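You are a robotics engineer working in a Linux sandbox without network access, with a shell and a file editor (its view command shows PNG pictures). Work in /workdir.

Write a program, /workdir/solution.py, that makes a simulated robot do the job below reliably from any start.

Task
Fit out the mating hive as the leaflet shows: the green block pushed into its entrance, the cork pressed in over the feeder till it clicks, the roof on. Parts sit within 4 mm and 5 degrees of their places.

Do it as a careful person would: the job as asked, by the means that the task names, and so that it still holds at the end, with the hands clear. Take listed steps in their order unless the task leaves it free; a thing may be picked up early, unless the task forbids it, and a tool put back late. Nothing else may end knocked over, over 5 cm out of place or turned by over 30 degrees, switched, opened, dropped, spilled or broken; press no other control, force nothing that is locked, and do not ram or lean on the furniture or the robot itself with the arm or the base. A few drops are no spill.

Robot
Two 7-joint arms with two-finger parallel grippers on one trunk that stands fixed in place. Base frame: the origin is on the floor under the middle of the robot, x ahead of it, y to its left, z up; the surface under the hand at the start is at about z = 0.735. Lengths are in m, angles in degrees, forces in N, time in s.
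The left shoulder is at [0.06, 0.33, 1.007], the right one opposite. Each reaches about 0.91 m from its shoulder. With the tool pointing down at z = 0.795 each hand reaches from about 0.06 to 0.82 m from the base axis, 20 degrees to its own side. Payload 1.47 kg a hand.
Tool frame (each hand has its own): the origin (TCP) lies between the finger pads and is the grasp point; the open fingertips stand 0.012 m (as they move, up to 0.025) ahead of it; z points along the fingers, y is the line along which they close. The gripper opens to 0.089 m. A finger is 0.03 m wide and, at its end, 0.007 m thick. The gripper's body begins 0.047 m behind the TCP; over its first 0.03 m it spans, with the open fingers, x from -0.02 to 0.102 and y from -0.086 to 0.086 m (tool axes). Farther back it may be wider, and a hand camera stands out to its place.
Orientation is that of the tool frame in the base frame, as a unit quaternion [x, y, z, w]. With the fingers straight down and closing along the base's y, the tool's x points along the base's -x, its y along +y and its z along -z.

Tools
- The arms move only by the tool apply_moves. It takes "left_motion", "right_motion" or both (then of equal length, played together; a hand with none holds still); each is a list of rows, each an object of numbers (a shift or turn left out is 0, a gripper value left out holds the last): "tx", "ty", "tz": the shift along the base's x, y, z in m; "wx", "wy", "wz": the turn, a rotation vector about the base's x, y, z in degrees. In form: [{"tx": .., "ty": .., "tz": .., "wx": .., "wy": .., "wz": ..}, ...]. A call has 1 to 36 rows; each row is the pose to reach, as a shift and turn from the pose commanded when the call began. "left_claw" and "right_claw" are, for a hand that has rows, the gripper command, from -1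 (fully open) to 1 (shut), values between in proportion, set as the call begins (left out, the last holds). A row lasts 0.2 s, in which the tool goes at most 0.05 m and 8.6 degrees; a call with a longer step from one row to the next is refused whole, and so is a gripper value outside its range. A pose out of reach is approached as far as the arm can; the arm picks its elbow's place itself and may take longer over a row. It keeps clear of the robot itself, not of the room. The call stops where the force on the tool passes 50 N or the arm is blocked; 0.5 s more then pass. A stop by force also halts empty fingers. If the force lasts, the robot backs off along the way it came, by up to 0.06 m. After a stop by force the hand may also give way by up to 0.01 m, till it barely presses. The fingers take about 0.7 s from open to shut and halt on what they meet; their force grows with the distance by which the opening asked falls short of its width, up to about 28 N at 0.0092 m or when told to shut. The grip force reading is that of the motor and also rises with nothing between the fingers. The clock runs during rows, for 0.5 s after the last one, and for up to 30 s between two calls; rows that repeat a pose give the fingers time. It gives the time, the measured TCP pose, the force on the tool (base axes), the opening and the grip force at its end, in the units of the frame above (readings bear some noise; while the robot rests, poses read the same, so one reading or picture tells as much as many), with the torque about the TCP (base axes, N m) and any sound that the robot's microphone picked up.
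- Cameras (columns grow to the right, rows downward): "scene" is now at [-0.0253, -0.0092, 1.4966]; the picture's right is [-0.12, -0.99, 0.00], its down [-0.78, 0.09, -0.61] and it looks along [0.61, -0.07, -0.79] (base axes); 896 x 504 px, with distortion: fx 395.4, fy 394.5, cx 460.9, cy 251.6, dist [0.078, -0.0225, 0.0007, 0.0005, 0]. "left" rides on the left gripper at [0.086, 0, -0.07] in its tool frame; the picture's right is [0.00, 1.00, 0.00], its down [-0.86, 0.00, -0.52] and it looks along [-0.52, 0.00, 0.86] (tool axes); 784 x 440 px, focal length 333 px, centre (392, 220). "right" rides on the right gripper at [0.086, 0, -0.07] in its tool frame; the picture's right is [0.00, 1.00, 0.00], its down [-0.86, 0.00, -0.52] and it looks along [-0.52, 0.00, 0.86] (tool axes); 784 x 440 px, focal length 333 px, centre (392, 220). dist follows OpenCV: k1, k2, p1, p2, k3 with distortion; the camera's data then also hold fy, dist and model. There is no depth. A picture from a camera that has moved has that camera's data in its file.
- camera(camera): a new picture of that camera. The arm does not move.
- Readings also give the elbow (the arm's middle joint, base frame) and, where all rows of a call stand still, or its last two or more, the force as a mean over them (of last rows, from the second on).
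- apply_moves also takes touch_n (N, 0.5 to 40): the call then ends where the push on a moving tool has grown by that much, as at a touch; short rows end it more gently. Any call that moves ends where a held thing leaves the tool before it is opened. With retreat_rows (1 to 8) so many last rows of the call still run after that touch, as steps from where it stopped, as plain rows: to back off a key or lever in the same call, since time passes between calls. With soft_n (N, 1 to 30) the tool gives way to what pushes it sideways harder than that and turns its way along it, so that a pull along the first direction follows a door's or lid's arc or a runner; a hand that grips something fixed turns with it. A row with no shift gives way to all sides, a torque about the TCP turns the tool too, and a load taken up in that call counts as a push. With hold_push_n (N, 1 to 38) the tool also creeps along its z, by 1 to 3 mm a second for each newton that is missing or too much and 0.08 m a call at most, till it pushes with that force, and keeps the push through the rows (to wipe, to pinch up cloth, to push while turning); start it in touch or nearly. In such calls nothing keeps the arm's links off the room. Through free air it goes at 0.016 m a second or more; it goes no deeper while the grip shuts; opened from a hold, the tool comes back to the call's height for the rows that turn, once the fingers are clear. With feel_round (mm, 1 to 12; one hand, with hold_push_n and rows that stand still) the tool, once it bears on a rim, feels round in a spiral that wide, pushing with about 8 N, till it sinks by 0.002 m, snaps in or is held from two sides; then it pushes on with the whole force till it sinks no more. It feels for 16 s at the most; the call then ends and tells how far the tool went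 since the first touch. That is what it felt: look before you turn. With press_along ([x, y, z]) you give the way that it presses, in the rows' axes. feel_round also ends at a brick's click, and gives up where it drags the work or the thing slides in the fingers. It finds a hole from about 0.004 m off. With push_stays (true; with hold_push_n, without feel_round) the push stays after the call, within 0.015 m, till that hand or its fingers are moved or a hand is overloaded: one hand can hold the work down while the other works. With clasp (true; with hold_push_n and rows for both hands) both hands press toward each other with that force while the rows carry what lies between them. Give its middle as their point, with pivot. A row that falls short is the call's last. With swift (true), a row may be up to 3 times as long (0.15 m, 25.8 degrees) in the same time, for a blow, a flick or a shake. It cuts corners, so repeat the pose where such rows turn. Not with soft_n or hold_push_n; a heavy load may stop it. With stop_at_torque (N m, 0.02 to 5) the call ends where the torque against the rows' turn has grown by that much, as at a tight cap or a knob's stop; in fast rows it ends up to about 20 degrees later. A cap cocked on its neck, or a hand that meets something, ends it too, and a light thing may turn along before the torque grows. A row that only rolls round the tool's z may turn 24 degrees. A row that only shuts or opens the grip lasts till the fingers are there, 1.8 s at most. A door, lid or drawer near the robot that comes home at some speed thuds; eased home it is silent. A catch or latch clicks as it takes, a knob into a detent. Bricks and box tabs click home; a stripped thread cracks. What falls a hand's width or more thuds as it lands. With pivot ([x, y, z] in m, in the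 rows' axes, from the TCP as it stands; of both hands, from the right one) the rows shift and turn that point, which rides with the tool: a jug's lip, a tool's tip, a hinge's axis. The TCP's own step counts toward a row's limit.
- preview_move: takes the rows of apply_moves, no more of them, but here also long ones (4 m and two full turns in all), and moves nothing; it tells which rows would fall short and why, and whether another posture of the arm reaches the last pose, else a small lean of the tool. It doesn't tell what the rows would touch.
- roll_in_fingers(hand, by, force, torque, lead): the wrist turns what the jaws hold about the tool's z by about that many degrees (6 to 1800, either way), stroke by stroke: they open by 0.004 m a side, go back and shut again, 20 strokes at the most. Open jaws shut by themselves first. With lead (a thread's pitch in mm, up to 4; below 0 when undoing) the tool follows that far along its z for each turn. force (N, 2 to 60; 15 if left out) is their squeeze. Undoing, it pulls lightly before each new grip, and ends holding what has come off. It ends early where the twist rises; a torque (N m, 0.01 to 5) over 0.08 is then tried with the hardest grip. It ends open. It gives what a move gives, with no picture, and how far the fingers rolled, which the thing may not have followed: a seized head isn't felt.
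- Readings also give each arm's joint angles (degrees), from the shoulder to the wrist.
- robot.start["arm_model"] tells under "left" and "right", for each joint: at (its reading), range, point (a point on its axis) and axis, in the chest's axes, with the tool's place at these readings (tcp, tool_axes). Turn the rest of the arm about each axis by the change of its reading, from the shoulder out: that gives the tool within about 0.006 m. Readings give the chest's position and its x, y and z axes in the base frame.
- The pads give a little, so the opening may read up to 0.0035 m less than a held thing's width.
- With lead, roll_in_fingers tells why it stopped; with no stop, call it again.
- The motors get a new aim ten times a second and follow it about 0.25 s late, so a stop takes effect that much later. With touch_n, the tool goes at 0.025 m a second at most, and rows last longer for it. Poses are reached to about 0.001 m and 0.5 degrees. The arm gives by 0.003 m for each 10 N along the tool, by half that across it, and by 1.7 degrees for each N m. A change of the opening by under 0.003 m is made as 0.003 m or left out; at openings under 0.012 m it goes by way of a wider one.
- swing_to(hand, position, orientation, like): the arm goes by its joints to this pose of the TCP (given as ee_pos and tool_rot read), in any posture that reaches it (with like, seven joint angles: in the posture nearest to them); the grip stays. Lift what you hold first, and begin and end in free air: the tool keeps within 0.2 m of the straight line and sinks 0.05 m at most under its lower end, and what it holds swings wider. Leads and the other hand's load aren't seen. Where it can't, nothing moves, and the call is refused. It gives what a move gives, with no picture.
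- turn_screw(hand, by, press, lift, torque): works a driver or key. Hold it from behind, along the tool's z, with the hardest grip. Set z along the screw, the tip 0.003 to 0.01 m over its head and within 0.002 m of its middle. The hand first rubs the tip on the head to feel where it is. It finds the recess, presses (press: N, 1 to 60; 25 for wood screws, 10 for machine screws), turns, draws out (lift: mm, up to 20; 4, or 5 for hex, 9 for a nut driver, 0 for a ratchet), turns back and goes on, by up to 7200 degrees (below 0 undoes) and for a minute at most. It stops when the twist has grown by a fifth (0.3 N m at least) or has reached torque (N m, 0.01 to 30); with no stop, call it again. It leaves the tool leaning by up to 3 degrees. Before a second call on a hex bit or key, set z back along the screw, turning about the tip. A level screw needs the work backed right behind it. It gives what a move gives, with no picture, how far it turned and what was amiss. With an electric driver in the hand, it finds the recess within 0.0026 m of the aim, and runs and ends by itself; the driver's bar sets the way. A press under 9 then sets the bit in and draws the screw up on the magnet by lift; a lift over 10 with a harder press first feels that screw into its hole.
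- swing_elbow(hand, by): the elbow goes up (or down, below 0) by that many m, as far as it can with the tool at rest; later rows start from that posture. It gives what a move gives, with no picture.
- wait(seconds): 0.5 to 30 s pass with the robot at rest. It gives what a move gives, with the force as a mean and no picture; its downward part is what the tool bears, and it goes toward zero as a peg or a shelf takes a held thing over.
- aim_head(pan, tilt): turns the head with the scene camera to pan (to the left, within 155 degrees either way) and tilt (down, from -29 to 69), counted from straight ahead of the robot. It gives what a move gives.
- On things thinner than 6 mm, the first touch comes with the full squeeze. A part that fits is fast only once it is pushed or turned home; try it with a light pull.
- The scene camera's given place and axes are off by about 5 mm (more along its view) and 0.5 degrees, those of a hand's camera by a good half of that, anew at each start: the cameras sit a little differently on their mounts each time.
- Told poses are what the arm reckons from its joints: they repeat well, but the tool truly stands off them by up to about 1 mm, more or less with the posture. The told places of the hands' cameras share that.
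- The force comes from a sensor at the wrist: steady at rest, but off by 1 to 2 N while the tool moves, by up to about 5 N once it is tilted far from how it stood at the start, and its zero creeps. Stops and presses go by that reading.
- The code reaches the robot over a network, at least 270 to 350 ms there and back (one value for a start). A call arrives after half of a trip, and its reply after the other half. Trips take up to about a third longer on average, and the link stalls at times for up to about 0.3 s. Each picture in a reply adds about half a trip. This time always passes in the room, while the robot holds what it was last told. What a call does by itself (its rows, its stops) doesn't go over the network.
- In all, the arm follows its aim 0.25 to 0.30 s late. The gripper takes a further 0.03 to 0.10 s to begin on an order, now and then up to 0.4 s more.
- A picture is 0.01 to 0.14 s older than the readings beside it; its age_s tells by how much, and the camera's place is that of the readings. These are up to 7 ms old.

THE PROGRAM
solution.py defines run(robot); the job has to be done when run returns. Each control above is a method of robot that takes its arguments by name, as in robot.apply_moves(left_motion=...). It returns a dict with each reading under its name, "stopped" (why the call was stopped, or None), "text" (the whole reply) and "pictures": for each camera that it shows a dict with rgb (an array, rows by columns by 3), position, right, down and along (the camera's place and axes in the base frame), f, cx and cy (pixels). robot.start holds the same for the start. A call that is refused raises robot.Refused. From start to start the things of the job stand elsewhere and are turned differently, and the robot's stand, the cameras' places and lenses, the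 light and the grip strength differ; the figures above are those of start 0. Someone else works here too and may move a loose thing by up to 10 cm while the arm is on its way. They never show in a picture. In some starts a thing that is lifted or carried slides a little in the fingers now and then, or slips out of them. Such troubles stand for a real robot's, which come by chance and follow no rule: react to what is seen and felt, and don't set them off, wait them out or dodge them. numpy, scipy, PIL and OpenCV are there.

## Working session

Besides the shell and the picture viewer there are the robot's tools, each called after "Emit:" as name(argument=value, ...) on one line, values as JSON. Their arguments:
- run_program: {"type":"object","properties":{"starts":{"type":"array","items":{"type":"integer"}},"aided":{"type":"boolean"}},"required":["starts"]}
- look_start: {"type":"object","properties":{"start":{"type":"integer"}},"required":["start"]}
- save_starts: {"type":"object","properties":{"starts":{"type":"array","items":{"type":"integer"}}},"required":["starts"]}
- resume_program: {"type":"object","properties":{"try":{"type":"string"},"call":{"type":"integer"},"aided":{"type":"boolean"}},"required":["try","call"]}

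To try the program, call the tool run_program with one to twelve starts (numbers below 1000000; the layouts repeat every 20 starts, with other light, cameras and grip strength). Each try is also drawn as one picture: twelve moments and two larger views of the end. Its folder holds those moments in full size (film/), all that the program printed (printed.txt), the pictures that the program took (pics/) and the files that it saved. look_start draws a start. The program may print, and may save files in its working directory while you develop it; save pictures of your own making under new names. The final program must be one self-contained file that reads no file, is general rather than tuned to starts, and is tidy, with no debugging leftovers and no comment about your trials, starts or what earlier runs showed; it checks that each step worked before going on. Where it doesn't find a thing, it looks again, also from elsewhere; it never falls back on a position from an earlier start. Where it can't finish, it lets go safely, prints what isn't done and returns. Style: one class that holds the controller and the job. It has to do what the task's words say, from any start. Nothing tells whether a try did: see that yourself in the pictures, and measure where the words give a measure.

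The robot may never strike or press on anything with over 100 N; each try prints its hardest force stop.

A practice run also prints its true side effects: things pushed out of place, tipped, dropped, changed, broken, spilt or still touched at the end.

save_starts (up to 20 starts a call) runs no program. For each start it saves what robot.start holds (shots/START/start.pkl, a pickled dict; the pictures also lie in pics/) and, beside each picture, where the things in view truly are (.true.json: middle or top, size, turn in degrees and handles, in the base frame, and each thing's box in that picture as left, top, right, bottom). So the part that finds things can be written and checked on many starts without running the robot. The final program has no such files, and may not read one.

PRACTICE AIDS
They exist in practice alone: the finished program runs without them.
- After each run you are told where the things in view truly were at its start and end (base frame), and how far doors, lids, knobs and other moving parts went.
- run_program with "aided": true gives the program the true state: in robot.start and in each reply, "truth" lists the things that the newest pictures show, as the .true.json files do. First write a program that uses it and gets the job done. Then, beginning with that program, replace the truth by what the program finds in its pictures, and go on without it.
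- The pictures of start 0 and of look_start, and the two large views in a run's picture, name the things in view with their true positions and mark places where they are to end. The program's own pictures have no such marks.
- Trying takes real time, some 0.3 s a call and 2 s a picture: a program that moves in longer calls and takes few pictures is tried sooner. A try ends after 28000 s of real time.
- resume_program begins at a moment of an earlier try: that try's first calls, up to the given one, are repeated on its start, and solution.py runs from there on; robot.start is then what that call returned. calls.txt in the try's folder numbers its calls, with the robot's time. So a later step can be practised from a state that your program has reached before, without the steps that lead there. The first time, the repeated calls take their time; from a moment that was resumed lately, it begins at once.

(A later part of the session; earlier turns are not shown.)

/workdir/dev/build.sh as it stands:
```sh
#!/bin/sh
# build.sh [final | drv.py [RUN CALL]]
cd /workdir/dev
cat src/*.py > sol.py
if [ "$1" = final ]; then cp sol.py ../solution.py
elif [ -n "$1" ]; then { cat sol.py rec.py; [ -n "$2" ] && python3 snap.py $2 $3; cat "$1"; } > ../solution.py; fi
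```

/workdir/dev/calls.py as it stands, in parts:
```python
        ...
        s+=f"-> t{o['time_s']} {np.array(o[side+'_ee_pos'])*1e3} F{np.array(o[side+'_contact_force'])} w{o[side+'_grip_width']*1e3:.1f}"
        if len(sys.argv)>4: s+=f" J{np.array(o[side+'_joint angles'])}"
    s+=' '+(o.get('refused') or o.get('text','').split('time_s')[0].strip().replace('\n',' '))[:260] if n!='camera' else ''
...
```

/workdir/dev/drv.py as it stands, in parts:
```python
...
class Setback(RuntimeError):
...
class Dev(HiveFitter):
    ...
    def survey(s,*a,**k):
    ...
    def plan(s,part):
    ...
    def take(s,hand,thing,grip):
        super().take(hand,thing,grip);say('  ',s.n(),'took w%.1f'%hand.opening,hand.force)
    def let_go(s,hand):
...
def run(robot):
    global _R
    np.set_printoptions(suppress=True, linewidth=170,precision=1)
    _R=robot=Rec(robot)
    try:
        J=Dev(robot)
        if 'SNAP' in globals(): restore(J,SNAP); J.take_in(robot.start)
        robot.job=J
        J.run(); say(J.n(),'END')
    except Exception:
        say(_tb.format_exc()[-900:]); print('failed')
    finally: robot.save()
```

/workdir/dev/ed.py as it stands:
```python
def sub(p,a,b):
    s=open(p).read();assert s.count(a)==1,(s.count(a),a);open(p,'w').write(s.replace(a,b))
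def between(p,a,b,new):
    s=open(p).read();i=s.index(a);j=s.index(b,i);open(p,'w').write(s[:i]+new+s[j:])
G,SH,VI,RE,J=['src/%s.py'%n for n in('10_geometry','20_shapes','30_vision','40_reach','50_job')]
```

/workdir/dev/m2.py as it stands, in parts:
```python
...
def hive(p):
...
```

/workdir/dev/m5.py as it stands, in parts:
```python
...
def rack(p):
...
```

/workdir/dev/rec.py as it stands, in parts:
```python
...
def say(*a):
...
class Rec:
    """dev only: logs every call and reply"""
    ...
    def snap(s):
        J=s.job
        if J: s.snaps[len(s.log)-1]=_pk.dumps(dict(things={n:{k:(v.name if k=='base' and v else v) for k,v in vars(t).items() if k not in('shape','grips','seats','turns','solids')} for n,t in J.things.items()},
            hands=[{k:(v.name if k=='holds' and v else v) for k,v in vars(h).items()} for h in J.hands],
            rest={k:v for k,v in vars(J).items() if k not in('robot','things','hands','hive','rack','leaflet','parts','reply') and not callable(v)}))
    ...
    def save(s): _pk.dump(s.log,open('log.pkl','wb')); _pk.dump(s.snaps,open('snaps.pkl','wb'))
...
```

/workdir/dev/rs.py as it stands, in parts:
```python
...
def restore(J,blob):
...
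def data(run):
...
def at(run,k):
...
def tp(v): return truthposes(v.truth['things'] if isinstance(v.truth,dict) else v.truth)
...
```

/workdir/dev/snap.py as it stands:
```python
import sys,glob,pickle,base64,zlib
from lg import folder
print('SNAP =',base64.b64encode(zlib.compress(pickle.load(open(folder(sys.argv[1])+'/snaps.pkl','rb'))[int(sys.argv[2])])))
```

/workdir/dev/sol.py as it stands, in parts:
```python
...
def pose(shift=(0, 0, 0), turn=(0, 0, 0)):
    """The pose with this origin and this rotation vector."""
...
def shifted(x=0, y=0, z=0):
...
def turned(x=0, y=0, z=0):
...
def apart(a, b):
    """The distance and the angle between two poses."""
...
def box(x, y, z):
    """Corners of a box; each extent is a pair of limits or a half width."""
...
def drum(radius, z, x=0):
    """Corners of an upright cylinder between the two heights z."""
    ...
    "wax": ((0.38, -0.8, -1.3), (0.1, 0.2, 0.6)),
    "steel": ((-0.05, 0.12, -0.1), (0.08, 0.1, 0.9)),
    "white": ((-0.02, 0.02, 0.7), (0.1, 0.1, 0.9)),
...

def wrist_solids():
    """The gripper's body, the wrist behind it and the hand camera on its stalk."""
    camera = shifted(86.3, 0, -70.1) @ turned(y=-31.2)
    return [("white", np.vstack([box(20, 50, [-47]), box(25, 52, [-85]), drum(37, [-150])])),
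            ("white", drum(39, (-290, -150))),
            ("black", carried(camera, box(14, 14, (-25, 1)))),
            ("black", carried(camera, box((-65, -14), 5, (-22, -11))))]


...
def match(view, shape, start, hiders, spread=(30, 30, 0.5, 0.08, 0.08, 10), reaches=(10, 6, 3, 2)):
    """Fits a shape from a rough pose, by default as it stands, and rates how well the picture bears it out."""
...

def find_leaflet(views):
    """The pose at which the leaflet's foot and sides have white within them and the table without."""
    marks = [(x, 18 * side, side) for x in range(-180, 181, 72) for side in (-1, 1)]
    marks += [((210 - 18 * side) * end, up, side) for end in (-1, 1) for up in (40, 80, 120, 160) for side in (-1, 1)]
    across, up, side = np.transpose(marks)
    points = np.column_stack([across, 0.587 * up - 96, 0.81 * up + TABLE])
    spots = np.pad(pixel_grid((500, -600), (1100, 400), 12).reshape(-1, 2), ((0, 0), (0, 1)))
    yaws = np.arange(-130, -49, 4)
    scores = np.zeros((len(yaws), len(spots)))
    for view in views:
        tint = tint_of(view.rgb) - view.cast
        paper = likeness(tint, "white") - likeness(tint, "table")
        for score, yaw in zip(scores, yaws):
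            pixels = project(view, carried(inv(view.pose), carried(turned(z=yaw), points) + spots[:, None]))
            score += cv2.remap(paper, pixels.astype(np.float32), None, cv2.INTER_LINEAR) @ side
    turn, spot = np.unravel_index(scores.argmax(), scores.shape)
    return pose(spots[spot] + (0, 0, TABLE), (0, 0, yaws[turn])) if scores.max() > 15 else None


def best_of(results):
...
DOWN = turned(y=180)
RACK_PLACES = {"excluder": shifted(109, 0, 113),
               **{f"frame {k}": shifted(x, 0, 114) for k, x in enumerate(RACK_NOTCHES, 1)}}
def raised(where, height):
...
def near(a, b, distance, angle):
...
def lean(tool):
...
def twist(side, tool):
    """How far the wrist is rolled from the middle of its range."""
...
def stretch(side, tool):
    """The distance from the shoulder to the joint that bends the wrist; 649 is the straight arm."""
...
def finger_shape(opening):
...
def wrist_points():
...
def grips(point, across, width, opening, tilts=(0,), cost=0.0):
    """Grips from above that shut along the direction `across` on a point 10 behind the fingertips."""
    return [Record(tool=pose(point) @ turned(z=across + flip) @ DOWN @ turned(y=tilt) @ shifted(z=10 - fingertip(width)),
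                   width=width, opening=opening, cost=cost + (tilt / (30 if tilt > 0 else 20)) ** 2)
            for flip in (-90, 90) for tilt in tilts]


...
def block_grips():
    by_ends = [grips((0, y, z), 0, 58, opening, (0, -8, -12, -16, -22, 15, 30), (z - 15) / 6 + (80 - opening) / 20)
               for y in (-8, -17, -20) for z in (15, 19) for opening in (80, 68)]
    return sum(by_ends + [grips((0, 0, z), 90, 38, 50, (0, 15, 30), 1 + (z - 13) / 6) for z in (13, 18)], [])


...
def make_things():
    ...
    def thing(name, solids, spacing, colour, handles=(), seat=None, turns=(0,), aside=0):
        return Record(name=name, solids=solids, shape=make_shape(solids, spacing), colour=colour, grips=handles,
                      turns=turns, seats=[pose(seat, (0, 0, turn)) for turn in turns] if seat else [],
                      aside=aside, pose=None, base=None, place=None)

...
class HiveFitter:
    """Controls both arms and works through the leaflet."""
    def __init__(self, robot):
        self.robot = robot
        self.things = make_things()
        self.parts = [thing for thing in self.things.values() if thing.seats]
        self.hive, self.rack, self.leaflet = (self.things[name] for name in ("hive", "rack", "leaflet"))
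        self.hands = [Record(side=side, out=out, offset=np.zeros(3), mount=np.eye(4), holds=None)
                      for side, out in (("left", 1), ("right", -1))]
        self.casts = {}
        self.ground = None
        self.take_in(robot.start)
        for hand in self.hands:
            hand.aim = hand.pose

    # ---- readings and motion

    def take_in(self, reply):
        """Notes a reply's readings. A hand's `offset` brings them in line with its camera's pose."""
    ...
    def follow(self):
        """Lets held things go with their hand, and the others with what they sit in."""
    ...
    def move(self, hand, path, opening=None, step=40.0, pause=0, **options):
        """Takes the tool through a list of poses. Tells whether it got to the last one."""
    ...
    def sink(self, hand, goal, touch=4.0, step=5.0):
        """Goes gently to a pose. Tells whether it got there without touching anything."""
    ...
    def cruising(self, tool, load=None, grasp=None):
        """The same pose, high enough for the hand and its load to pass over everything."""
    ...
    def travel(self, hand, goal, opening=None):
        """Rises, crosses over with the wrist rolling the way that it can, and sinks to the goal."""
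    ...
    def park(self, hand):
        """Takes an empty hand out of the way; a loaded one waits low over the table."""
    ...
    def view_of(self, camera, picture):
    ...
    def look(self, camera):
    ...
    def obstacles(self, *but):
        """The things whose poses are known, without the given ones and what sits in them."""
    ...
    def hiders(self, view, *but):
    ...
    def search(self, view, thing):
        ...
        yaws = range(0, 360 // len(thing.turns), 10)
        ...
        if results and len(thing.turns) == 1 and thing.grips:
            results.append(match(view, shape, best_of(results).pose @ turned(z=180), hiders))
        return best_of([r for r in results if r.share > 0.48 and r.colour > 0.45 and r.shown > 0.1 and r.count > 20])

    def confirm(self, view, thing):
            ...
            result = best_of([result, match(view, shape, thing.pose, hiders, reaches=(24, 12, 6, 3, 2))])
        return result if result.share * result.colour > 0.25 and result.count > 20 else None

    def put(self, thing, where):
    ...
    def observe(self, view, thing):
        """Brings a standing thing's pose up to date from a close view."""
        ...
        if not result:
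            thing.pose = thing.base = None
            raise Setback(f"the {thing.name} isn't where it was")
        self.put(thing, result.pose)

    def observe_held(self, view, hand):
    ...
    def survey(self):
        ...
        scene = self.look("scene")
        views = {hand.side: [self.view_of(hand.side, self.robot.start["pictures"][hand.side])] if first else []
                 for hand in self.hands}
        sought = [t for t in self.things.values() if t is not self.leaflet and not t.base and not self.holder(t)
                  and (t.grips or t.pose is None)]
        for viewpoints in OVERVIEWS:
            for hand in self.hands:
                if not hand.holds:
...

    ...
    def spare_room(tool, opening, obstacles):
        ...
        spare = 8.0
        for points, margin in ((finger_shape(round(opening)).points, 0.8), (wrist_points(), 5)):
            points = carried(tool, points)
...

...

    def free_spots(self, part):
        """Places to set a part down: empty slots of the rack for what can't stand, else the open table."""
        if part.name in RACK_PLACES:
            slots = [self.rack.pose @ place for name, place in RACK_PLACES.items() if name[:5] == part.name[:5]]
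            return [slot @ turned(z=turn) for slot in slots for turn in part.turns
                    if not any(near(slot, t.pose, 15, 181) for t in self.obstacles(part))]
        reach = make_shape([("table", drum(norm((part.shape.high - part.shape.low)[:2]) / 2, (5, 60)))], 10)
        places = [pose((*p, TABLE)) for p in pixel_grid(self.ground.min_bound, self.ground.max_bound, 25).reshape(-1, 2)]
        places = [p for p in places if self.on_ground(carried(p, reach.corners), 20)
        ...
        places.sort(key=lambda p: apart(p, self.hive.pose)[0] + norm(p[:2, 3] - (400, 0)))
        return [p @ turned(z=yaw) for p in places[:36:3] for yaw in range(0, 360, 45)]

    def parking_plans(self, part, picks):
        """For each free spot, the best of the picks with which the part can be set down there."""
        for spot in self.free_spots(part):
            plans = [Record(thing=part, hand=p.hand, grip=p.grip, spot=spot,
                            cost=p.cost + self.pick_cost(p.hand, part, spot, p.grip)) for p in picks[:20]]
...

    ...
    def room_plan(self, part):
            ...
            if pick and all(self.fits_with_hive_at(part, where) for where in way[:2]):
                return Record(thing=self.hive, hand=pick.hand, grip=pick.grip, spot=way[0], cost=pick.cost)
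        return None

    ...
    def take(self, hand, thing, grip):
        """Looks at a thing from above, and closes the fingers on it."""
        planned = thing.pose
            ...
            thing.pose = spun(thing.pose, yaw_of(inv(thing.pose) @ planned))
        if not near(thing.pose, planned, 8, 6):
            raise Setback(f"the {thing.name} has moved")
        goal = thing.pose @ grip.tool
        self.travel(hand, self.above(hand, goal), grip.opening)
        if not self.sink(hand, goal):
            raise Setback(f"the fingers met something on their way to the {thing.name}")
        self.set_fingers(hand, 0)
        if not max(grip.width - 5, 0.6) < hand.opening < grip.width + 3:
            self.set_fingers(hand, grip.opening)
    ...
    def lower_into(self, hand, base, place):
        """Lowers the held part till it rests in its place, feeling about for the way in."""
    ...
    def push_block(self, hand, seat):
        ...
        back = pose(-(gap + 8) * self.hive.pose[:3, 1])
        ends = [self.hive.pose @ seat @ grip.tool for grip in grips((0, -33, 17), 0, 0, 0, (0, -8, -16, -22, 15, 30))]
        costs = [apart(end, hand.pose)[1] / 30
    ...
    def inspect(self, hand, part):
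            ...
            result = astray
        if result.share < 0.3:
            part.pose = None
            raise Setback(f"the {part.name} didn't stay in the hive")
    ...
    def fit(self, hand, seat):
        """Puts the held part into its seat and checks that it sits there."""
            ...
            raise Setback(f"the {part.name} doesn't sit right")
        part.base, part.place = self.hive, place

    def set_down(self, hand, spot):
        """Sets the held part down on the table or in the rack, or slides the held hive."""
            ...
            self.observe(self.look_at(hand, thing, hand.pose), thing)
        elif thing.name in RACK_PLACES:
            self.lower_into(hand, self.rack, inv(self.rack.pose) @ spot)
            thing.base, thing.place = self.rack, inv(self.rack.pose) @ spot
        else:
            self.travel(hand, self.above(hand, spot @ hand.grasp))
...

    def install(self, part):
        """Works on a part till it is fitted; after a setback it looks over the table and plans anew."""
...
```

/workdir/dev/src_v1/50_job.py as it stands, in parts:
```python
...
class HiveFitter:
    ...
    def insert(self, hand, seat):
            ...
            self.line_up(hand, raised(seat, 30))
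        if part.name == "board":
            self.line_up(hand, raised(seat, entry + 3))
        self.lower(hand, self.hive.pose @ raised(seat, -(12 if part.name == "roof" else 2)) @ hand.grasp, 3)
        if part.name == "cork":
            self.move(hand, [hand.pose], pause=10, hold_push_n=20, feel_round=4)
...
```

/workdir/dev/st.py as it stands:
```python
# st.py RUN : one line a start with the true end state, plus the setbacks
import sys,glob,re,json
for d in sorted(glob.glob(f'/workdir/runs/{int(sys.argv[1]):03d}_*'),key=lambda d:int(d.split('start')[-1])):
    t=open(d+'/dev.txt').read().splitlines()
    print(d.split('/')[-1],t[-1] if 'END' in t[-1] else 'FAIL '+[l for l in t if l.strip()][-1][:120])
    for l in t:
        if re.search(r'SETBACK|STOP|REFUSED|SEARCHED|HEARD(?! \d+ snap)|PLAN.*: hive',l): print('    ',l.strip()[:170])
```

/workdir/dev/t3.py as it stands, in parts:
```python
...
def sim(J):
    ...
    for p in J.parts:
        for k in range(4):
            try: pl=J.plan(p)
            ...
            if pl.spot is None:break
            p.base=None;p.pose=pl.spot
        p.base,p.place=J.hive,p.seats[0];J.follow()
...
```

View /workdir/pics/a.png

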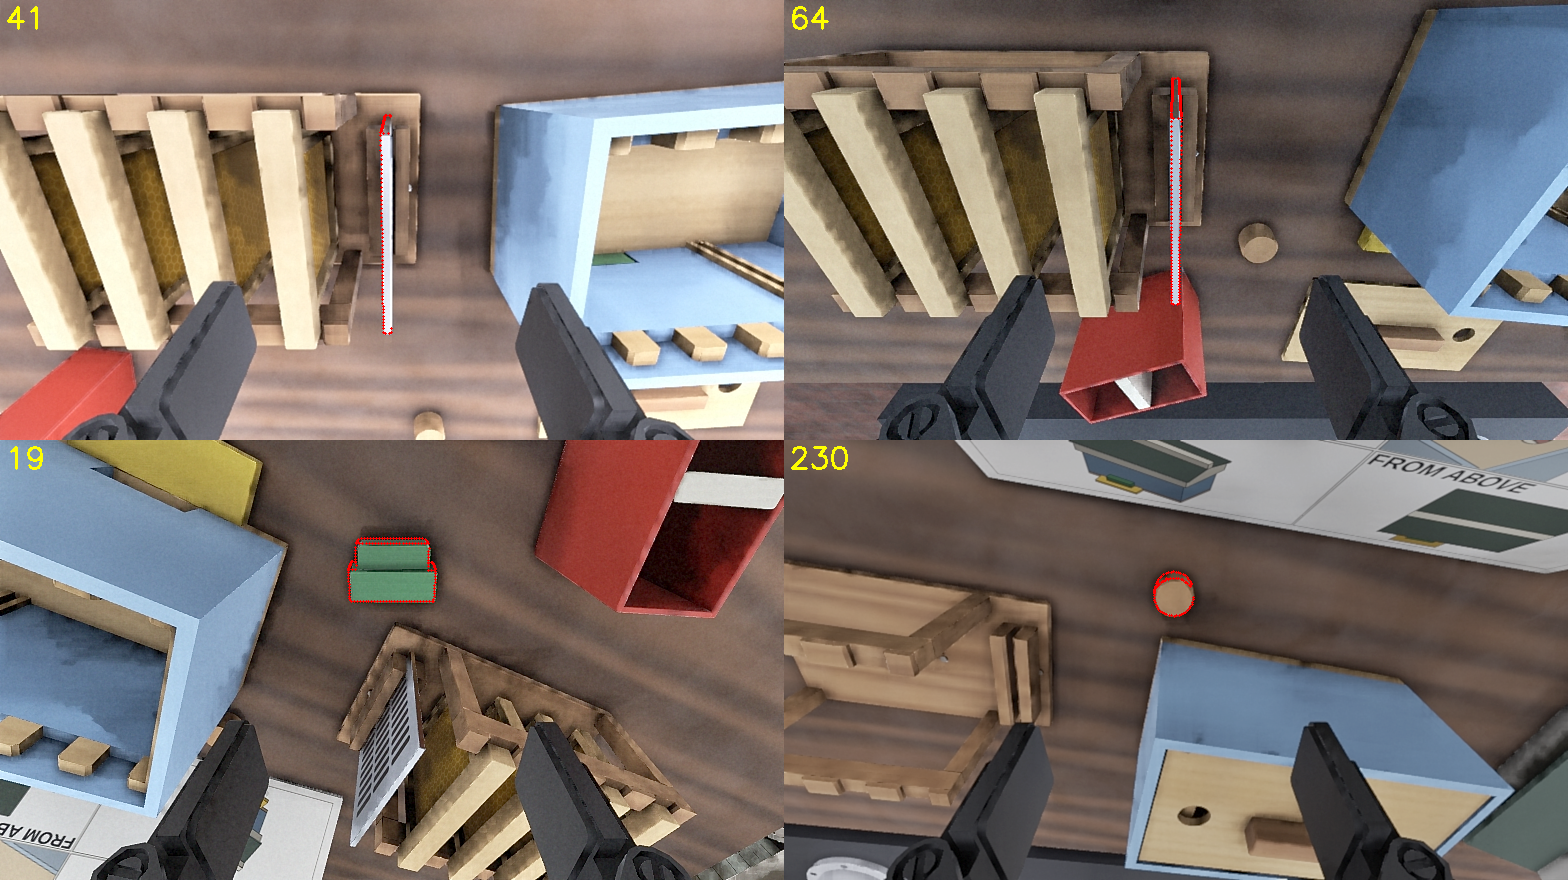

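```bash
cd /workdir/dev; cat > x.py <<'E'
from rs import *
L,S,J=data('12.5')
for k in (21,38,232,248):
    o=L[k][2];side='left' if 'left_motion' in L[k][1] else 'right'
    restore(J,S[k]);h=J.hands[side=='right']
    print(k,o['stopped'],repr(o['text'][:200]),o[side+'_joint angles'],o[side+'_elbow'],'stretch',stretch(side,h.pose),twist(side,h.pose),lean(h.pose),h.aim[:3,3],h.told)
print([ (j['range']) for j in L[0][2]['arm_model']['left']['joints']] if 'joints' in L[0][2]['arm_model']['left'] else L[0][2]['arm_model']['left'].keys())
E
python3 x.py; python3 calls.py 12.5 16 20 j | cut -c1-220;python3 calls.py 12.5 228 231 j | cut -c1-220
```

```text
21 stopped in row 29 (left hand): the force on the tool changed by as much as was asked; the commanded pose now lies on the row's line, as far along as the tool got 'time_s: 85.5\nleft_ee_pos: [0.3956, 0.0394, 0.7668]\nleft_tool_rot: [-0.212, 0.977, 0.002, 0.001]\nleft_contact_force: [0.2, -0.3, 0.1]\nleft_wrist_torque: [0.04, 0.03, 0.0]\nleft_grip_width: 0.08\nleft_fin' [55.4, 16.8, -13.9, 134.2, 7.5, 29.9, -120.0] [0.146, 0.227, 1.2729] stretch 367.95255119021704 -114.65815565627419 0.2563016327298213 [395.15  39.2  766.8 ] [395.6  39.4 766.8]
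38 stopped in row 29 (left hand): the force on the tool changed by as much as was asked; the commanded pose now lies on the row's line, as far along as the tool got 'time_s: 132.5\nleft_ee_pos: [0.3948, 0.0391, 0.7667]\nleft_tool_rot: [-0.218, 0.976, 0.001, 0.001]\nleft_contact_force: [-0.7, -0.1, 1.0]\nleft_wrist_torque: [0.05, -0.1, 0.01]\nleft_grip_width: 0.08\nleft_' [50.6, 16.4, -9.2, 134.4, 5.0, 29.5, -117.4] [0.15, 0.233, 1.2729] stretch 367.46653988422565 -113.9304662664725 0.16204872664640715 [395.27  39.14 766.7 ] [394.8  39.1 766.7]
232 stopped in row 30 (right hand): the force on the tool changed by as much as was asked; the commanded pose now lies on the row's line, as far along as the tool got 'time_s: 573.6\nleft_ee_pos: [0.3296, 0.5297, 1.08]\nleft_tool_rot: [1.0, 0.001, 0.001, 0.0]\nleft_contact_force: [0.0, 0.0, 0.4]\nleft_wrist_torque: [0.0, 0.01, 0.0]\nleft_grip_width: 0.0888\nleft_finger_fo' [21.3, 35.9, 8.8, 99.6, -7.4, 44.8, 23.7] [0.2559, -0.245, 1.214] stretch 509.3003202073759 -18.88103860503867 0.22925022177182686 [573.45 -47.25 780.  ] [573. -47. 780.]
248 stopped in row 30 (right hand): the force on the tool changed by as much as was asked; the commanded pose now lies on the row's line, as far along as the tool got 'time_s: 615.5\nleft_ee_pos: [0.3302, 0.5285, 1.0804]\nleft_tool_rot: [1.0, 0.002, 0.003, -0.001]\nleft_contact_force: [-0.5, 0.3, 0.2]\nleft_wrist_torque: [-0.05, -0.06, 0.0]\nleft_grip_width: 0.0888\nleft_' [22.0, 35.7, 7.9, 99.9, -7.0, 44.7, 41.5] [0.2551, -0.2429, 1.2148] stretch 508.82017584309887 -36.83250156081235 0.3625413661776523 [573.8  -47.65 779.9 ] [573.1 -47.9 779.9]
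dict_keys(['at', 'range', 'point', 'axis', 'slides', 'tcp', 'tool_axes'])
16 camera camera=right 
17 apply_moves right_claw=-1.0 Rx8 [-213.6 -177.   -55.4   -5.4   30.8  -19.5] -> t70.0 [ 330.  -528.2 1079.7] F[-0.2 -0.3 -0.1] w88.8 J[ 18.  -38.7 -37.8 123.6 -22.5  88.7 -12.8] 
18 apply_moves left_claw=-1.0 Lx23 [  64.5 -491.4 -175.2    0.    -0.  -155.3] -> t76.3 [395.   38.3 905.3] F[-0.4  0.   0.5] w88.8 J[  54.8   -0.4  -13.7  128.1   -0.2   52.5 -113.8] 
19 camera camera=left 
20 apply_moves left_claw=-0.8 Lx4 [ 0.7  1.4 -0.1 -0.   0.  -0.4] -> t78.6 [395.3  39.2 905.1] F[0. 0. 1.] w80.0 J[  54.7   -0.5  -13.7  128.2   -0.2   52.5 -114.4] 
228 apply_moves left_claw=-1.0 Lx20 [-130.1  688.2  132.8   -0.1    0.4  -88.5] -> t558.7 [ 329.6  530.1 1080.2] F[ 0.1 -0.2  0. ] w88.8 J[ 13.3 -36.6 -35.4 123.6 -20.   87.6 -15.7] 
229 apply_moves right_claw=-1.0 Rx16 [ 244.3  481.7 -158.6   -0.    -0.     9.8] -> t563.6 [572.5 -46.9 923.6] F[-0.2 -0.8 -0.2] w88.8 J[20.4 24.4 10.4 92.4 -4.9 63.4 22.2] 
230 camera camera=right 
231 apply_moves right_claw=0.01 Rx4 [-0.2 -0.8 -1.   0.   0.  -0. ] -> t566.6 [572.9 -46.9 921.2] F[-0.3 -0.7 -0.2] w43.9 J[20.4 24.5 10.4 92.5 -4.9 63.1 22.2] 
```

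```bash
cd /workdir/dev; cat > e2.py <<'E'

def run(robot):
    np.set_printoptions(suppress=True, linewidth=170,precision=1)
    robot=Rec(robot);J=HiveFitter(robot);restore(J,SNAP);J.take_in(robot.start)
    h=J.hands[1];J.park(J.hands[0])
    for name,ang,ds in (('-x',0,(22,30,38,44,48,52,56,62,70)),('-x+y',45,(45,52,58,64,70,78)),('y',90,(48,54,60,66,72,80)),('+x',180,(30,45,60,80,95,103,108,114)),('+x+y',135,(56,64,72,80,90))):
        first=True
        for d in ds:
            T=J.hive.pose@shifted(114+d,0,135)@turned(z=180+ang)@DOWN
            if first:
                J.travel(h,J.cruising(raised(T,30)),0);J.observe(J.look('right'),J.hive);first=False
                T=J.hive.pose@shifted(114+d,0,135)@turned(z=180+ang)@DOWN
            J.move(h,[raised(T,20)])
            ok=J.sink(h,raised(T,-107),2,5)
            print(name,d,'free' if ok else 'rim %.1f behind TCP'%(J.hive.pose[2,3]+126-h.pose[2,3]),(inv(h.pose)@J.hive.pose@[114,0,126,1])[:2],end='; ')
            J.move(h,[raised(T,20)],step=20)
        print()
    robot.save()
E
./build.sh e2.py 12.5 227
```

```text
(no output)
```

Emit:
resume_program(try="012_start5", call=227, aided=true)

```text
start 5: the program ran to its end; ended at 891 s after 117 calls; force stops 0; side effects: none; picture: runs/013_start5/film.png
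truly, at the start (base frame, m): hive box middle [0.438, -0.157, 0.798], turned -92.0 degrees; wax frame middle [0.48, 0.244, 0.801], turned -90.0 degrees; wax frame middle [0.48, 0.202, 0.801], turned -90.0 degrees; wax frame middle [0.48, 0.16, 0.801], turned -90.0 degrees; wax frame middle [0.48, 0.118, 0.801], turned -90.0 degrees; queen excluder middle [0.48, 0.072, 0.796], turned -90.0 degrees; feeder tub middle [0.273, 0.12, 0.786], turned 111.0 degrees; entrance block middle [0.377, 0.031, 0.746], turned 115.0 degrees; crown board middle [0.257, -0.184, 0.747], turned -89.0 degrees; hive roof middle [0.46, -0.528, 0.776], turned -4.0 degrees; cork middle [0.573, -0.048, 0.747], turned 161.0 degrees; hive leaflet middle [0.73, -0.12, 0.868], turned -89.0 degrees
truly, at the end (base frame, m): hive box middle [0.439, -0.155, 0.798], turned -91.0 degrees; wax frame middle [0.461, -0.073, 0.803], turned -91.0 degrees; wax frame middle [0.46, -0.107, 0.803], turned -92.0 degrees; entrance block middle [0.389, -0.119, 0.758], turned -91.0 degrees; crown board middle [0.46, -0.155, 0.865], turned 89.0 degrees; hive roof middle [0.46, -0.528, 0.776], turned -4.0 degrees; cork middle [0.573, -0.048, 0.747], turned 161.0 degrees; hive leaflet middle [0.73, -0.12, 0.868], turned -89.0 degrees
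-x 22 rim 67.0 behind TCP [-22.   -0.9]; -x 30 rim 82.3 behind TCP [-29.6  -1.5]; -x 38 rim 82.3 behind TCP [-37.6  -1.2]; -x 44 rim 82.3 behind TCP [-43.8  -1.6]; -x 48 rim 82.3 behind TCP [-48.1  -2. ]; -x 52 rim 82.3 behind TCP [-51.3  -1.5]; -x 56 free [-55.4  -2. ]; -x 62 free [-61.7  -1.6]; -x 70 free [-69.3  -1.9]; 
-x+y 45 rim 73.5 behind TCP [-30.9 -33. ]; -x+y 52 free [-35.3 -37.6]; -x+y 58 free [-39.2 -42.3]; -x+y 64 free [-43.3 -46.2]; -x+y 70 free [-47.7 -50.7]; -x+y 78 free [-53.1 -56. ]; 
y 48 rim 36.4 behind TCP [  0.4 -48.6]; y 54 free [  2.2 -54.4]; y 60 free [  1.8 -60.5]; y 66 free [  2.1 -66.6]; y 72 free [  2.4 -72.7]; y 80 free [  2.1 -80.3]; 
+x 30 rim 66.0 behind TCP [30.6  0.2]; +x 45 rim 68.8 behind TCP [46.1  1. ]; +x 60 rim 69.0 behind TCP [60.8  0.1]; +x 80 rim 69.2 behind TCP [80.6  0.1]; +x 95 rim 66.9 behind TCP [95.5  0.5]; +x 103 rim 83.2 behind TCP [105.   -0.1]; +x 108 free [108.7   0.2]; +x 114 free [115.1   0.1]; 
+x+y 56 rim 67.6 behind TCP [ 40.5 -38.3]; +x+y 64 rim 67.1 behind TCP [ 45.5 -44.5]; +x+y 72 rim 67.3 behind TCP [ 51.4 -50.6]; +x+y 80 rim 74.8 behind TCP [ 58.  -55.6]; +x+y 90 free [ 64.7 -62.5];
```

```bash
cd /workdir/dev
python3 - <<'E'
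from ed import *
s=open(SH).read();i=s.index('def wrist_solids')
open(SH,'w').write(s[:i]+'''def wrist_solids():
    """The gripper's body, the wrist and its bulge behind it, and the hand camera on its bracket."""
    return [("white", np.vstack([box(20, 50, [-47]), box(25, 52, [-85]), drum(37, [-150])])),
            ("white", drum(39, (-290, -150))),
            ("white", box((-54, -20), 19, (-150, -82))),
            ("black", np.vstack([box([20], 22, (-110, -67)), box([97], 15, (-100, -66)), box([105], 15, (-95, -82))]))]

''')
sub(SH,'''"steel": ((-0.05, 0.12, -0.1), (0.08, 0.1, 0.9)),''','''"steel": ((-0.05, 0.14, 0.4), (0.1, 0.14, 1.3)),''')
sub(J,"((finger_shape(round(opening)).points, 0.8), (wrist_points(), 5))","((finger_shape(round(opening)).points, 0.8), (wrist_points(), 4))")
sub(J,'''        for hand in self.hands:
            self.park(hand)
        scene = self.look("scene")
        views = {hand.side: [self.view_of(hand.side, self.robot.start["pictures"][hand.side])] if first else []
                 for hand in self.hands}
''','''        views = {hand.side: [self.view_of(hand.side, self.robot.start["pictures"][hand.side])] if first else []
                 for hand in self.hands}
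        for hand in self.hands:
            self.park(hand)
        scene = self.look("scene")
''')
E
./build.sh; export OMP_NUM_THREADS=1 OPENBLAS_NUM_THREADS=1; (timeout 550 python3 t3.py 0 1 3 4 5 6 7 8 9 2 > /tmp/a.txt 2>&1 &  timeout 550 python3 t3.py 10 11 12 13 14 15 16 17 18 19 > /tmp/b.txt 2>&1; wait); cat /tmp/a.txt /tmp/b.txt
cat > x.py <<'E'
from rs import *
for run,k,n in (('12.0',41,'excluder'),('12.1',64,'excluder'),('11.18',48,'excluder'),('11.9',60,'excluder')):
    J,v=at(run,k);p=J.things[n]
    r=match(v,p.shape,p.pose,J.hiders(v,p),reaches=(6,3,2,2));print(k,n,' | %.2f %d/%d c%.2f s%.2f d%.1f'%(r.share,r.count,r.expected,r.colour,r.shown,apart(r.pose,p.pose)[0]))
for run,ks in (('12.5',(181,190,191,192,193,194,195,196,197,200,227)),):
  for k in ks:
    if not data(run)[0][k][2]['pictures']:continue
    J,v=at(run,k);p=J.things['board'];T=tp(v).get('board')
    if T is None or v.cam=='scene':continue
    print(k,v.cam,[' %.2f %d/%d c%.3f s%.2f'%(r.share,r.count,r.expected,r.colour,r.shown) for r in (match(v,p.shape,T@turned(z=a),J.hiders(v,p),reaches=(6,3,2,2)) for a in (0,180))])
E
python3 x.py
```

```text
0 blk L16 2.3| exr R10 0.6| fer R8 2.1| fr1 R15 1.2| fr2 R15 1.2| fr3 R30 1.8| fr4 L*15 5.4| fr4 R0 4.6| bod R0 0.7| cok R0 0.8| rof R0 0.5| 2s
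1 [hive R 0,-25,-0] blk R*15 7.0| blk R16 3.9| exr R0 0.4| fer R0 0.8| fr1 R15 1.2| fr2 R15 1.2| fr3 L15 1.1| fr4 L0 3.7| bod R0 0.6| cok R0 0.8| rof R0 0.6| 10s
3 blk L30 2.9| exr R0 0.5| fer L*0 1.8| fer R0 0.8| fr1 R15 1.2| fr2 R15 1.1| fr3 R30 1.8| fr4 L0 5.6| bod R0 0.7| cok L*0 1.5| cok R0 0.8| rof R0 0.5| 5s
4 blk L16 3.5| exr R0 0.4| fer R0 0.8| fr1 R0 0.8| fr2 R15 1.1| fr3 R15 1.1| fr4 L*0 2.6| fr4 R0 2.0| bod R0 0.7| cok R0 0.8| rof R0 0.5| 2s
5 blk L*8 4.4| blk L16 2.3| exr R0 0.4| fer R0 0.9| fr1 R0 0.8| fr2 L0 0.8| fr3 L0 0.8| fr4 L0 1.9| bod L0 0.6| cok L15 1.5| rof R0 0.7| 4s
6 blk L*0 7.2| blk L30 5.6| exr R0 0.4| fer R0 0.9| fr1 R0 0.8| fr2 R0 0.8| fr3 R0 0.8| fr4 R0 1.9| bod R15 3.5| cok R15 1.2| rof R0 0.5| 3s
7 blk L12 5.7| exr R0 0.4| fer R0 0.8| fr1 R0 0.8| fr2 R15 1.1| fr3 L15 1.1| fr4 L0 2.1| bod R0 0.7| cok R0 0.8| rof R0 0.5| 2s
8 blk L12 5.0| exr R0 0.4| fer L*0 1.8| fer R0 0.8| fr1 R15 1.2| fr2 L0 1.1| fr3 L0 0.8| fr4 L0 1.9| bod L0 0.6| cok R0 0.8| rof R0 0.5| 2s
9 blk R*8 3.3| blk L16 2.3| exr R0 0.4| fer R0 0.8| fr1 R0 0.8| fr2 R0 0.8| fr3 R0 0.8| fr4 R0 2.2| bod R15 2.5| cok R0 0.8| rof R0 0.5| 5s
2 blk L*0 4.8| blk R12 4.3| exr L10 0.6| fer L0 0.8| fr1 L15 1.2| fr2 L30 1.8| fr3 L40 2.7| [hive R -25,100,-14] fr4 L0 3.5| bod L0 1.0| cork NONE | rof R0 0.4| 57s
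10 blk L12 5.3| exr R0 0.4| fer R0 0.8| fr1 R0 0.8| fr2 R0 0.8| fr3 L15 1.1| fr4 L0 2.0| bod L15 1.0| cok R0 0.8| rof R0 0.6| 2s
11 blk R*15 3.6| blk R16 2.8| exr R0 0.4| fer R8 1.3| fr1 R0 0.8| fr2 R15 1.1| fr3 R15 1.1| fr4 L*0 2.6| fr4 R0 2.0| bod R0 0.7| cok R0 1.1| rof R0 0.6| 4s
12 blk L30 2.8| exr R0 0.4| fer R0 0.8| fr1 R0 0.8| fr2 R0 0.8| fr3 R0 0.8| fr4 L0 2.0| bod L15 1.0| cok R0 0.8| rof R0 0.5| 2s
13 blk R16 2.7| exr R10 0.6| fer L*0 1.8| fer R0 0.7| fr1 L15 1.2| fr2 L15 1.1| fr3 L15 1.1| fr4 L0 1.9| bod R0 0.6| cok R0 0.8| rof R0 0.5| 2s
14 blk R12 4.4| exr R0 0.4| fer L0 0.8| fr1 L15 1.2| fr2 L15 1.1| fr3 L30 1.8| fr4 L*0 3.7| fr4 R0 3.1| bod R0 0.9| cok L0 0.8| rof R0 0.7| 2s
15 [hive R -25,0,-0] blk R*15 3.6| blk R12 2.9| exr R0 0.4| fer R0 0.7| fr1 R0 0.8| fr2 R0 0.8| fr3 R15 1.1| fr4 R0 4.8| bod R0 0.7| cok R0 1.0| rof R0 0.5| 10s
16 [hive R 0,-50,-28] blk L*30 10.5| blk R12 4.9| exr R0 0.5| fer L8 1.4| fr1 R15 1.2| fr2 R15 1.1| fr3 R30 1.8| fr4 L*0 4.2| fr4 R0 3.6| bod R0 0.6| cok L15 1.2| rof R0 0.5| 16s
17 blk L16 2.8| exr R0 0.4| fer R0 0.8| fr1 R0 0.8| fr2 R0 0.8| fr3 R0 0.8| fr4 R0 2.2| bod R15 2.1| cok R0 0.8| rof R0 0.5| 2s
18 blk L16 2.3| exr R0 0.4| fer R0 0.8| fr1 R0 0.8| fr2 R0 0.8| fr3 L0 0.8| fr4 L0 1.9| bod L0 0.6| cok R0 0.8| rof R0 0.6| 1s
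19 blk L16 2.3| exr R0 0.4| fer R0 0.8| fr1 R15 1.2| fr2 R15 1.2| fr3 L15 1.1| fr4 L0 2.5| bod R0 0.7| cok L30 1.9| rof R0 0.5| 1s
41 excluder  | 0.87 100/115 c0.62 s1.00 d0.8
64 excluder  | 0.87 185/212 c0.71 s1.00 d0.7
48 excluder  | 0.97 206/212 c0.61 s1.00 d1.0
60 excluder  | 0.62 131/212 c0.82 s1.00 d1.4
181 left [' 0.93 261/282 c0.950 s0.92', ' 0.85 240/282 c0.915 s0.92']
190 left [' 0.85 155/182 c0.566 s0.67', ' 0.81 128/158 c0.555 s0.67']
192 left [' 0.68 280/413 c0.744 s0.97', ' 0.60 251/416 c0.716 s0.98']
195 right [' 0.94 158/168 c0.975 s0.69', ' 0.97 144/149 c0.951 s0.71']
197 right [' 0.70 81/116 c0.966 s0.38', ' 0.60 63/105 c0.929 s0.38']
200 left [' 0.94 266/284 c0.911 s0.95', ' 0.85 241/284 c0.884 s0.94']
227 left [' 0.91 197/217 c0.965 s0.88', ' 0.77 147/190 c0.952 s0.88']
```

```bash
cd /workdir/dev; python3 - <<'E'
from ed import *
sub(VI,'''def find_leaflet(views):''','''def right_way_round(view, shape, result, hiders):
    """A match, or the one half a turn from it where the picture speaks clearly for that."""
    other = match(view, shape, result.pose @ turned(z=180), hiders)
    return other if 3 * other.count - other.expected > 3 * result.count - result.expected + 10 else result


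def find_leaflet(views):''')
sub(J,'''            results.append(match(view, shape, best_of(results).pose @ turned(z=180), hiders))
''','''            results = [right_way_round(view, shape, best_of(results), hiders)]
''')
sub(J,'''        return result if result.share * result.colour > 0.25 and result.count > 20 else None
''','''        if thing.name == "board":
            result = right_way_round(view, shape, result, hiders)
        return result if result.share * result.colour > 0.25 and result.count > 20 else None
''')
sub(J,'''        if result.share < 0.3:
            part.pose = None''','''        if part.name == "board":
            result = right_way_round(view, part.shape, result, hiders)
        if result.share < 0.3:
            part.pose = None''')
sub(RE,"aside=aside, pose=None, base=None, place=None)","aside=aside, pose=None, base=None, place=None, fitted=False)")
sub(RE,"(0, -8, -12, -16, -22, 15, 30), (z - 15) / 6","(0, -8, -16, -22, -28, 15, 30), (z - 15) / 6")
sub(RE,"cost=cost + (tilt / (30 if tilt > 0 else 20)) ** 2)","cost=cost + (tilt / 30) ** 2)")
sub(J,"(0, -8, -16, -22, 15, 30))]","(-8, -16, -22, 15, 30))]")
between(J,'    def free_spots','        reach = make_shape','''    def free_spots(self, part):
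        """Where a part can be set down, as (base, pose): empty slots for what can't stand, else the open table."""
        if part.name in RACK_PLACES:
            slots = [(base, base.pose @ place) for name in RACK_PLACES if name[:5] == part.name[:5]
                     for base, place in ((self.rack, RACK_PLACES[name]), (self.hive, self.things[name].seats[0]))]
            return [(base, slot @ turned(z=turn)) for base, slot in slots for turn in part.turns
                    if not any(near(slot, t.pose, 15, 181) for t in self.obstacles(part))]
''')
sub(J,"return [p @ turned(z=yaw) for p in places[:36:3]","return [(None, p @ turned(z=yaw)) for p in places[:36:3]")
sub(J,'''        for spot in self.free_spots(part):
            plans = [Record(thing=part, hand=p.hand, grip=p.grip, spot=spot,''','''        for base, spot in self.free_spots(part):
            plans = [Record(thing=part, hand=p.hand, grip=p.grip, base=base, spot=spot,''')
sub(J,"return Record(thing=self.hive, hand=pick.hand, grip=pick.grip, spot=way[0], cost=pick.cost)","return Record(thing=self.hive, hand=pick.hand, grip=pick.grip, base=None, spot=way[0], cost=pick.cost)")
sub(J,"    def set_down(self, hand, spot):","    def set_down(self, hand, base, spot):")
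sub(J,'''        elif thing.name in RACK_PLACES:
            self.lower_into(hand, self.rack, inv(self.rack.pose) @ spot)
            thing.base, thing.place = self.rack, inv(self.rack.pose) @ spot
''','''        elif base:
            place = inv(base.pose) @ spot
            self.lower_into(hand, base, place)
            thing.base, thing.place = base, place
            self.follow()
''')
sub(J,"        part.base, part.place = self.hive, place\n","        part.base, part.place, part.fitted = self.hive, place, True\n")
sub(J,'''        if not self.sink(hand, goal):
            raise Setback(f"the fingers met''','''        if not self.sink(hand, goal):
            for similar in thing.grips:
                similar.cost += 2 * near(similar.tool, grip.tool, 15, 12)
            raise Setback(f"the fingers met''')
sub(J,'''        if not near(thing.pose, planned, 8, 6):
            raise Setback(f"the {thing.name} has moved")
''','''        if not near(thing.pose, planned, 6, 4):
            return False
''')
sub(J,'''        thing.base = None

    def let_go''','''        thing.base = None
        return True

    def let_go''')
sub(J,'''"""Looks at a thing from above, and closes the fingers on it."""''','''"""Looks at a thing from above and, unless it lies otherwise than planned, closes the fingers on it."""''')
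between(J,'    def install','def run(robot)','''    def carry_out(self, plan):
        self.park(self.other(plan.hand))
        if plan.hand.holds or self.take(plan.hand, plan.thing, plan.grip):
            if plan.spot is None:
                self.fit(plan.hand, plan.seat)
            else:
                self.set_down(plan.hand, plan.base, plan.spot)

    def install(self, part):
        """Works on a part till it is fitted; after a setback it looks over the table and plans anew."""
        setbacks, unsure = 0, self.ground is None
        for _ in range(16):
            try:
                if unsure:
                    self.survey()
                unsure = False
                self.carry_out(self.plan(part))
                if part.fitted:
                    return
            except Setback:
                setbacks, unsure = setbacks + 1, True
                if setbacks == 5:
                    raise
        raise Setback(f"the {part.name} can't be brought to the hive")

    def order_notches(self):
        """Gives the notches farthest from the rack to the first frames, so the nearer stay free to pass them on."""
        frames = [part for part in self.parts if part.name.startswith("frame")]
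        seats = sorted((frame.seats for frame in frames), key=lambda s: -apart(self.hive.pose @ s[0], self.rack.pose)[0])
        for frame, frame_seats in zip(frames, seats):
            frame.seats = frame_seats

    def run(self):
        for part in self.parts:
            if part.name == "frame 1":
                self.order_notches()
            self.install(part)
        for hand in self.hands:
            self.park(hand)


''')
sub('drv.py',"        super().take(hand,thing,grip);say('  ',s.n(),'took w%.1f'%hand.opening,hand.force)","        r=super().take(hand,thing,grip);say('  ',s.n(),'took' if r else 'REPLAN','w%.1f'%hand.opening,hand.force);return r")
sub('rec.py',"if k not in('shape','grips','seats','turns','solids')","if k not in('shape','grips','turns','solids')")
sub('t3.py',"        for k in range(4):","        if p.name=='frame 1':J.order_notches()\n        for k in range(5):")
sub('t3.py',"p.base=None;p.pose=pl.spot","p.base=pl.base;p.pose=pl.spot;p.place=pl.base and inv(pl.base.pose)@pl.spot")
sub('drv.py',"        J.run(); say","        if 'SNAP' in globals(): J.parts=J.parts\n        J.run(); say")
sub(J,"        for _ in range(16):\n            try:","        for _ in range(16):\n            if part.fitted:\n                return\n            try:")
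sub(J,"                if part.fitted:\n                    return\n            except","            except")
E
./build.sh; export OMP_NUM_THREADS=1 OPENBLAS_NUM_THREADS=1; (timeout 550 python3 t3.py 1 2 6 7 > /tmp/a.txt 2>&1 &  timeout 550 python3 t3.py 11 14 15 16 > /tmp/b.txt 2>&1; wait); cat /tmp/a.txt /tmp/b.txt; ./build.sh drv.py
```

```text
1 [hive R 0,-25,-0] blk R*15 6.6| blk R16 3.6| exr R0 0.4| fer R0 0.8| fr1 R15 1.2| fr2 R15 1.2| fr3 L15 1.1| fr4 L0 3.7| bod R0 0.6| cok R0 0.8| rof R0 0.6| 8s
2 [hive R -25,0,-0] blk L*0 3.4| blk R16 2.9| exr L0 0.7| fer L0 0.8| fr1 L*15 3.5| fr1 R0 1.9| fr2 L30 2.1| fr3 L15 1.7| fr4 L15 1.2| bod R0 0.7| cok L0 0.8| rof R0 0.5| 8s
6 blk L*0 7.0| blk L28 5.3| exr R0 0.4| fer R0 0.9| fr1 R0 0.8| fr2 R0 0.8| fr3 R0 0.8| fr4 R0 1.9| bod R15 3.5| cok R15 1.2| rof R0 0.5| 3s
7 blk L16 5.6| exr R0 0.4| fer R0 0.8| fr1 R0 0.8| fr2 R15 1.1| fr3 L15 1.1| fr4 L0 2.1| bod R0 0.7| cok R0 0.8| rof R0 0.5| 1s
11 blk R*15 3.2| blk R16 2.4| exr R0 0.4| fer R8 1.3| fr1 R0 2.0| fr2 R15 1.1| fr3 R15 1.1| fr4 R30 2.1| bod R0 0.7| cok R0 1.1| rof R0 0.6| 3s
14 blk R30 5.6| exr R0 0.4| fer L0 0.8| fr1 R0 3.1| fr2 R15 1.2| fr3 L15 1.1| fr4 L15 1.2| bod R0 0.9| cok L0 0.8| rof R0 0.7| 2s
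15 block NONE | exr R0 0.4| fer R0 0.7| fr1 R0 1.9| fr2 R0 0.8| fr3 R15 1.1| fr4 R15 1.2| bod R0 0.7| cok R0 1.0| rof R0 0.5| 43s
16 [hive R 0,-75,-14] blk L*30 7.6| blk R16 2.0| exr R0 0.7| fer L8 2.5| fr1 R0 3.6| fr2 R15 1.1| fr3 R30 1.9| fr4 R30 2.5| bod R0 0.6| cok L15 1.2| rof R0 0.5| 20s
```

```bash
cd /workdir/dev; python3 - <<'E'
from ed import *
sub(RE,"(0, -8, -16, -22, -28, 15, 30)","(0, -8, -12, -16, -22, -28, 15, 30)")
E
./build.sh; export OMP_NUM_THREADS=1 OPENBLAS_NUM_THREADS=1; (timeout 550 python3 t3.py 2 14 > /tmp/a.txt 2>&1 &  timeout 550 python3 t3.py 15 16 > /tmp/b.txt 2>&1; wait); cut -c1-80 /tmp/a.txt /tmp/b.txt; ./build.sh drv.py
```

```text
2 blk L*0 4.6| blk R12 4.1| exr L10 0.6| fer L0 0.8| fr1 R*30 3.6| fr1 R0 1.9| f
14 blk R12 4.2| exr R0 0.4| fer L0 0.8| fr1 R0 3.1| fr2 R15 1.2| fr3 L15 1.1| fr
15 [hive R -25,0,-0] blk R*15 3.4| blk R12 2.7| exr R0 0.4| fer R0 0.7| fr1 R0 1
16 [hive R 0,-50,-28] blk L*30 10.3| blk R12 4.7| exr R0 0.5| fer L8 1.4| fr1 R0
```

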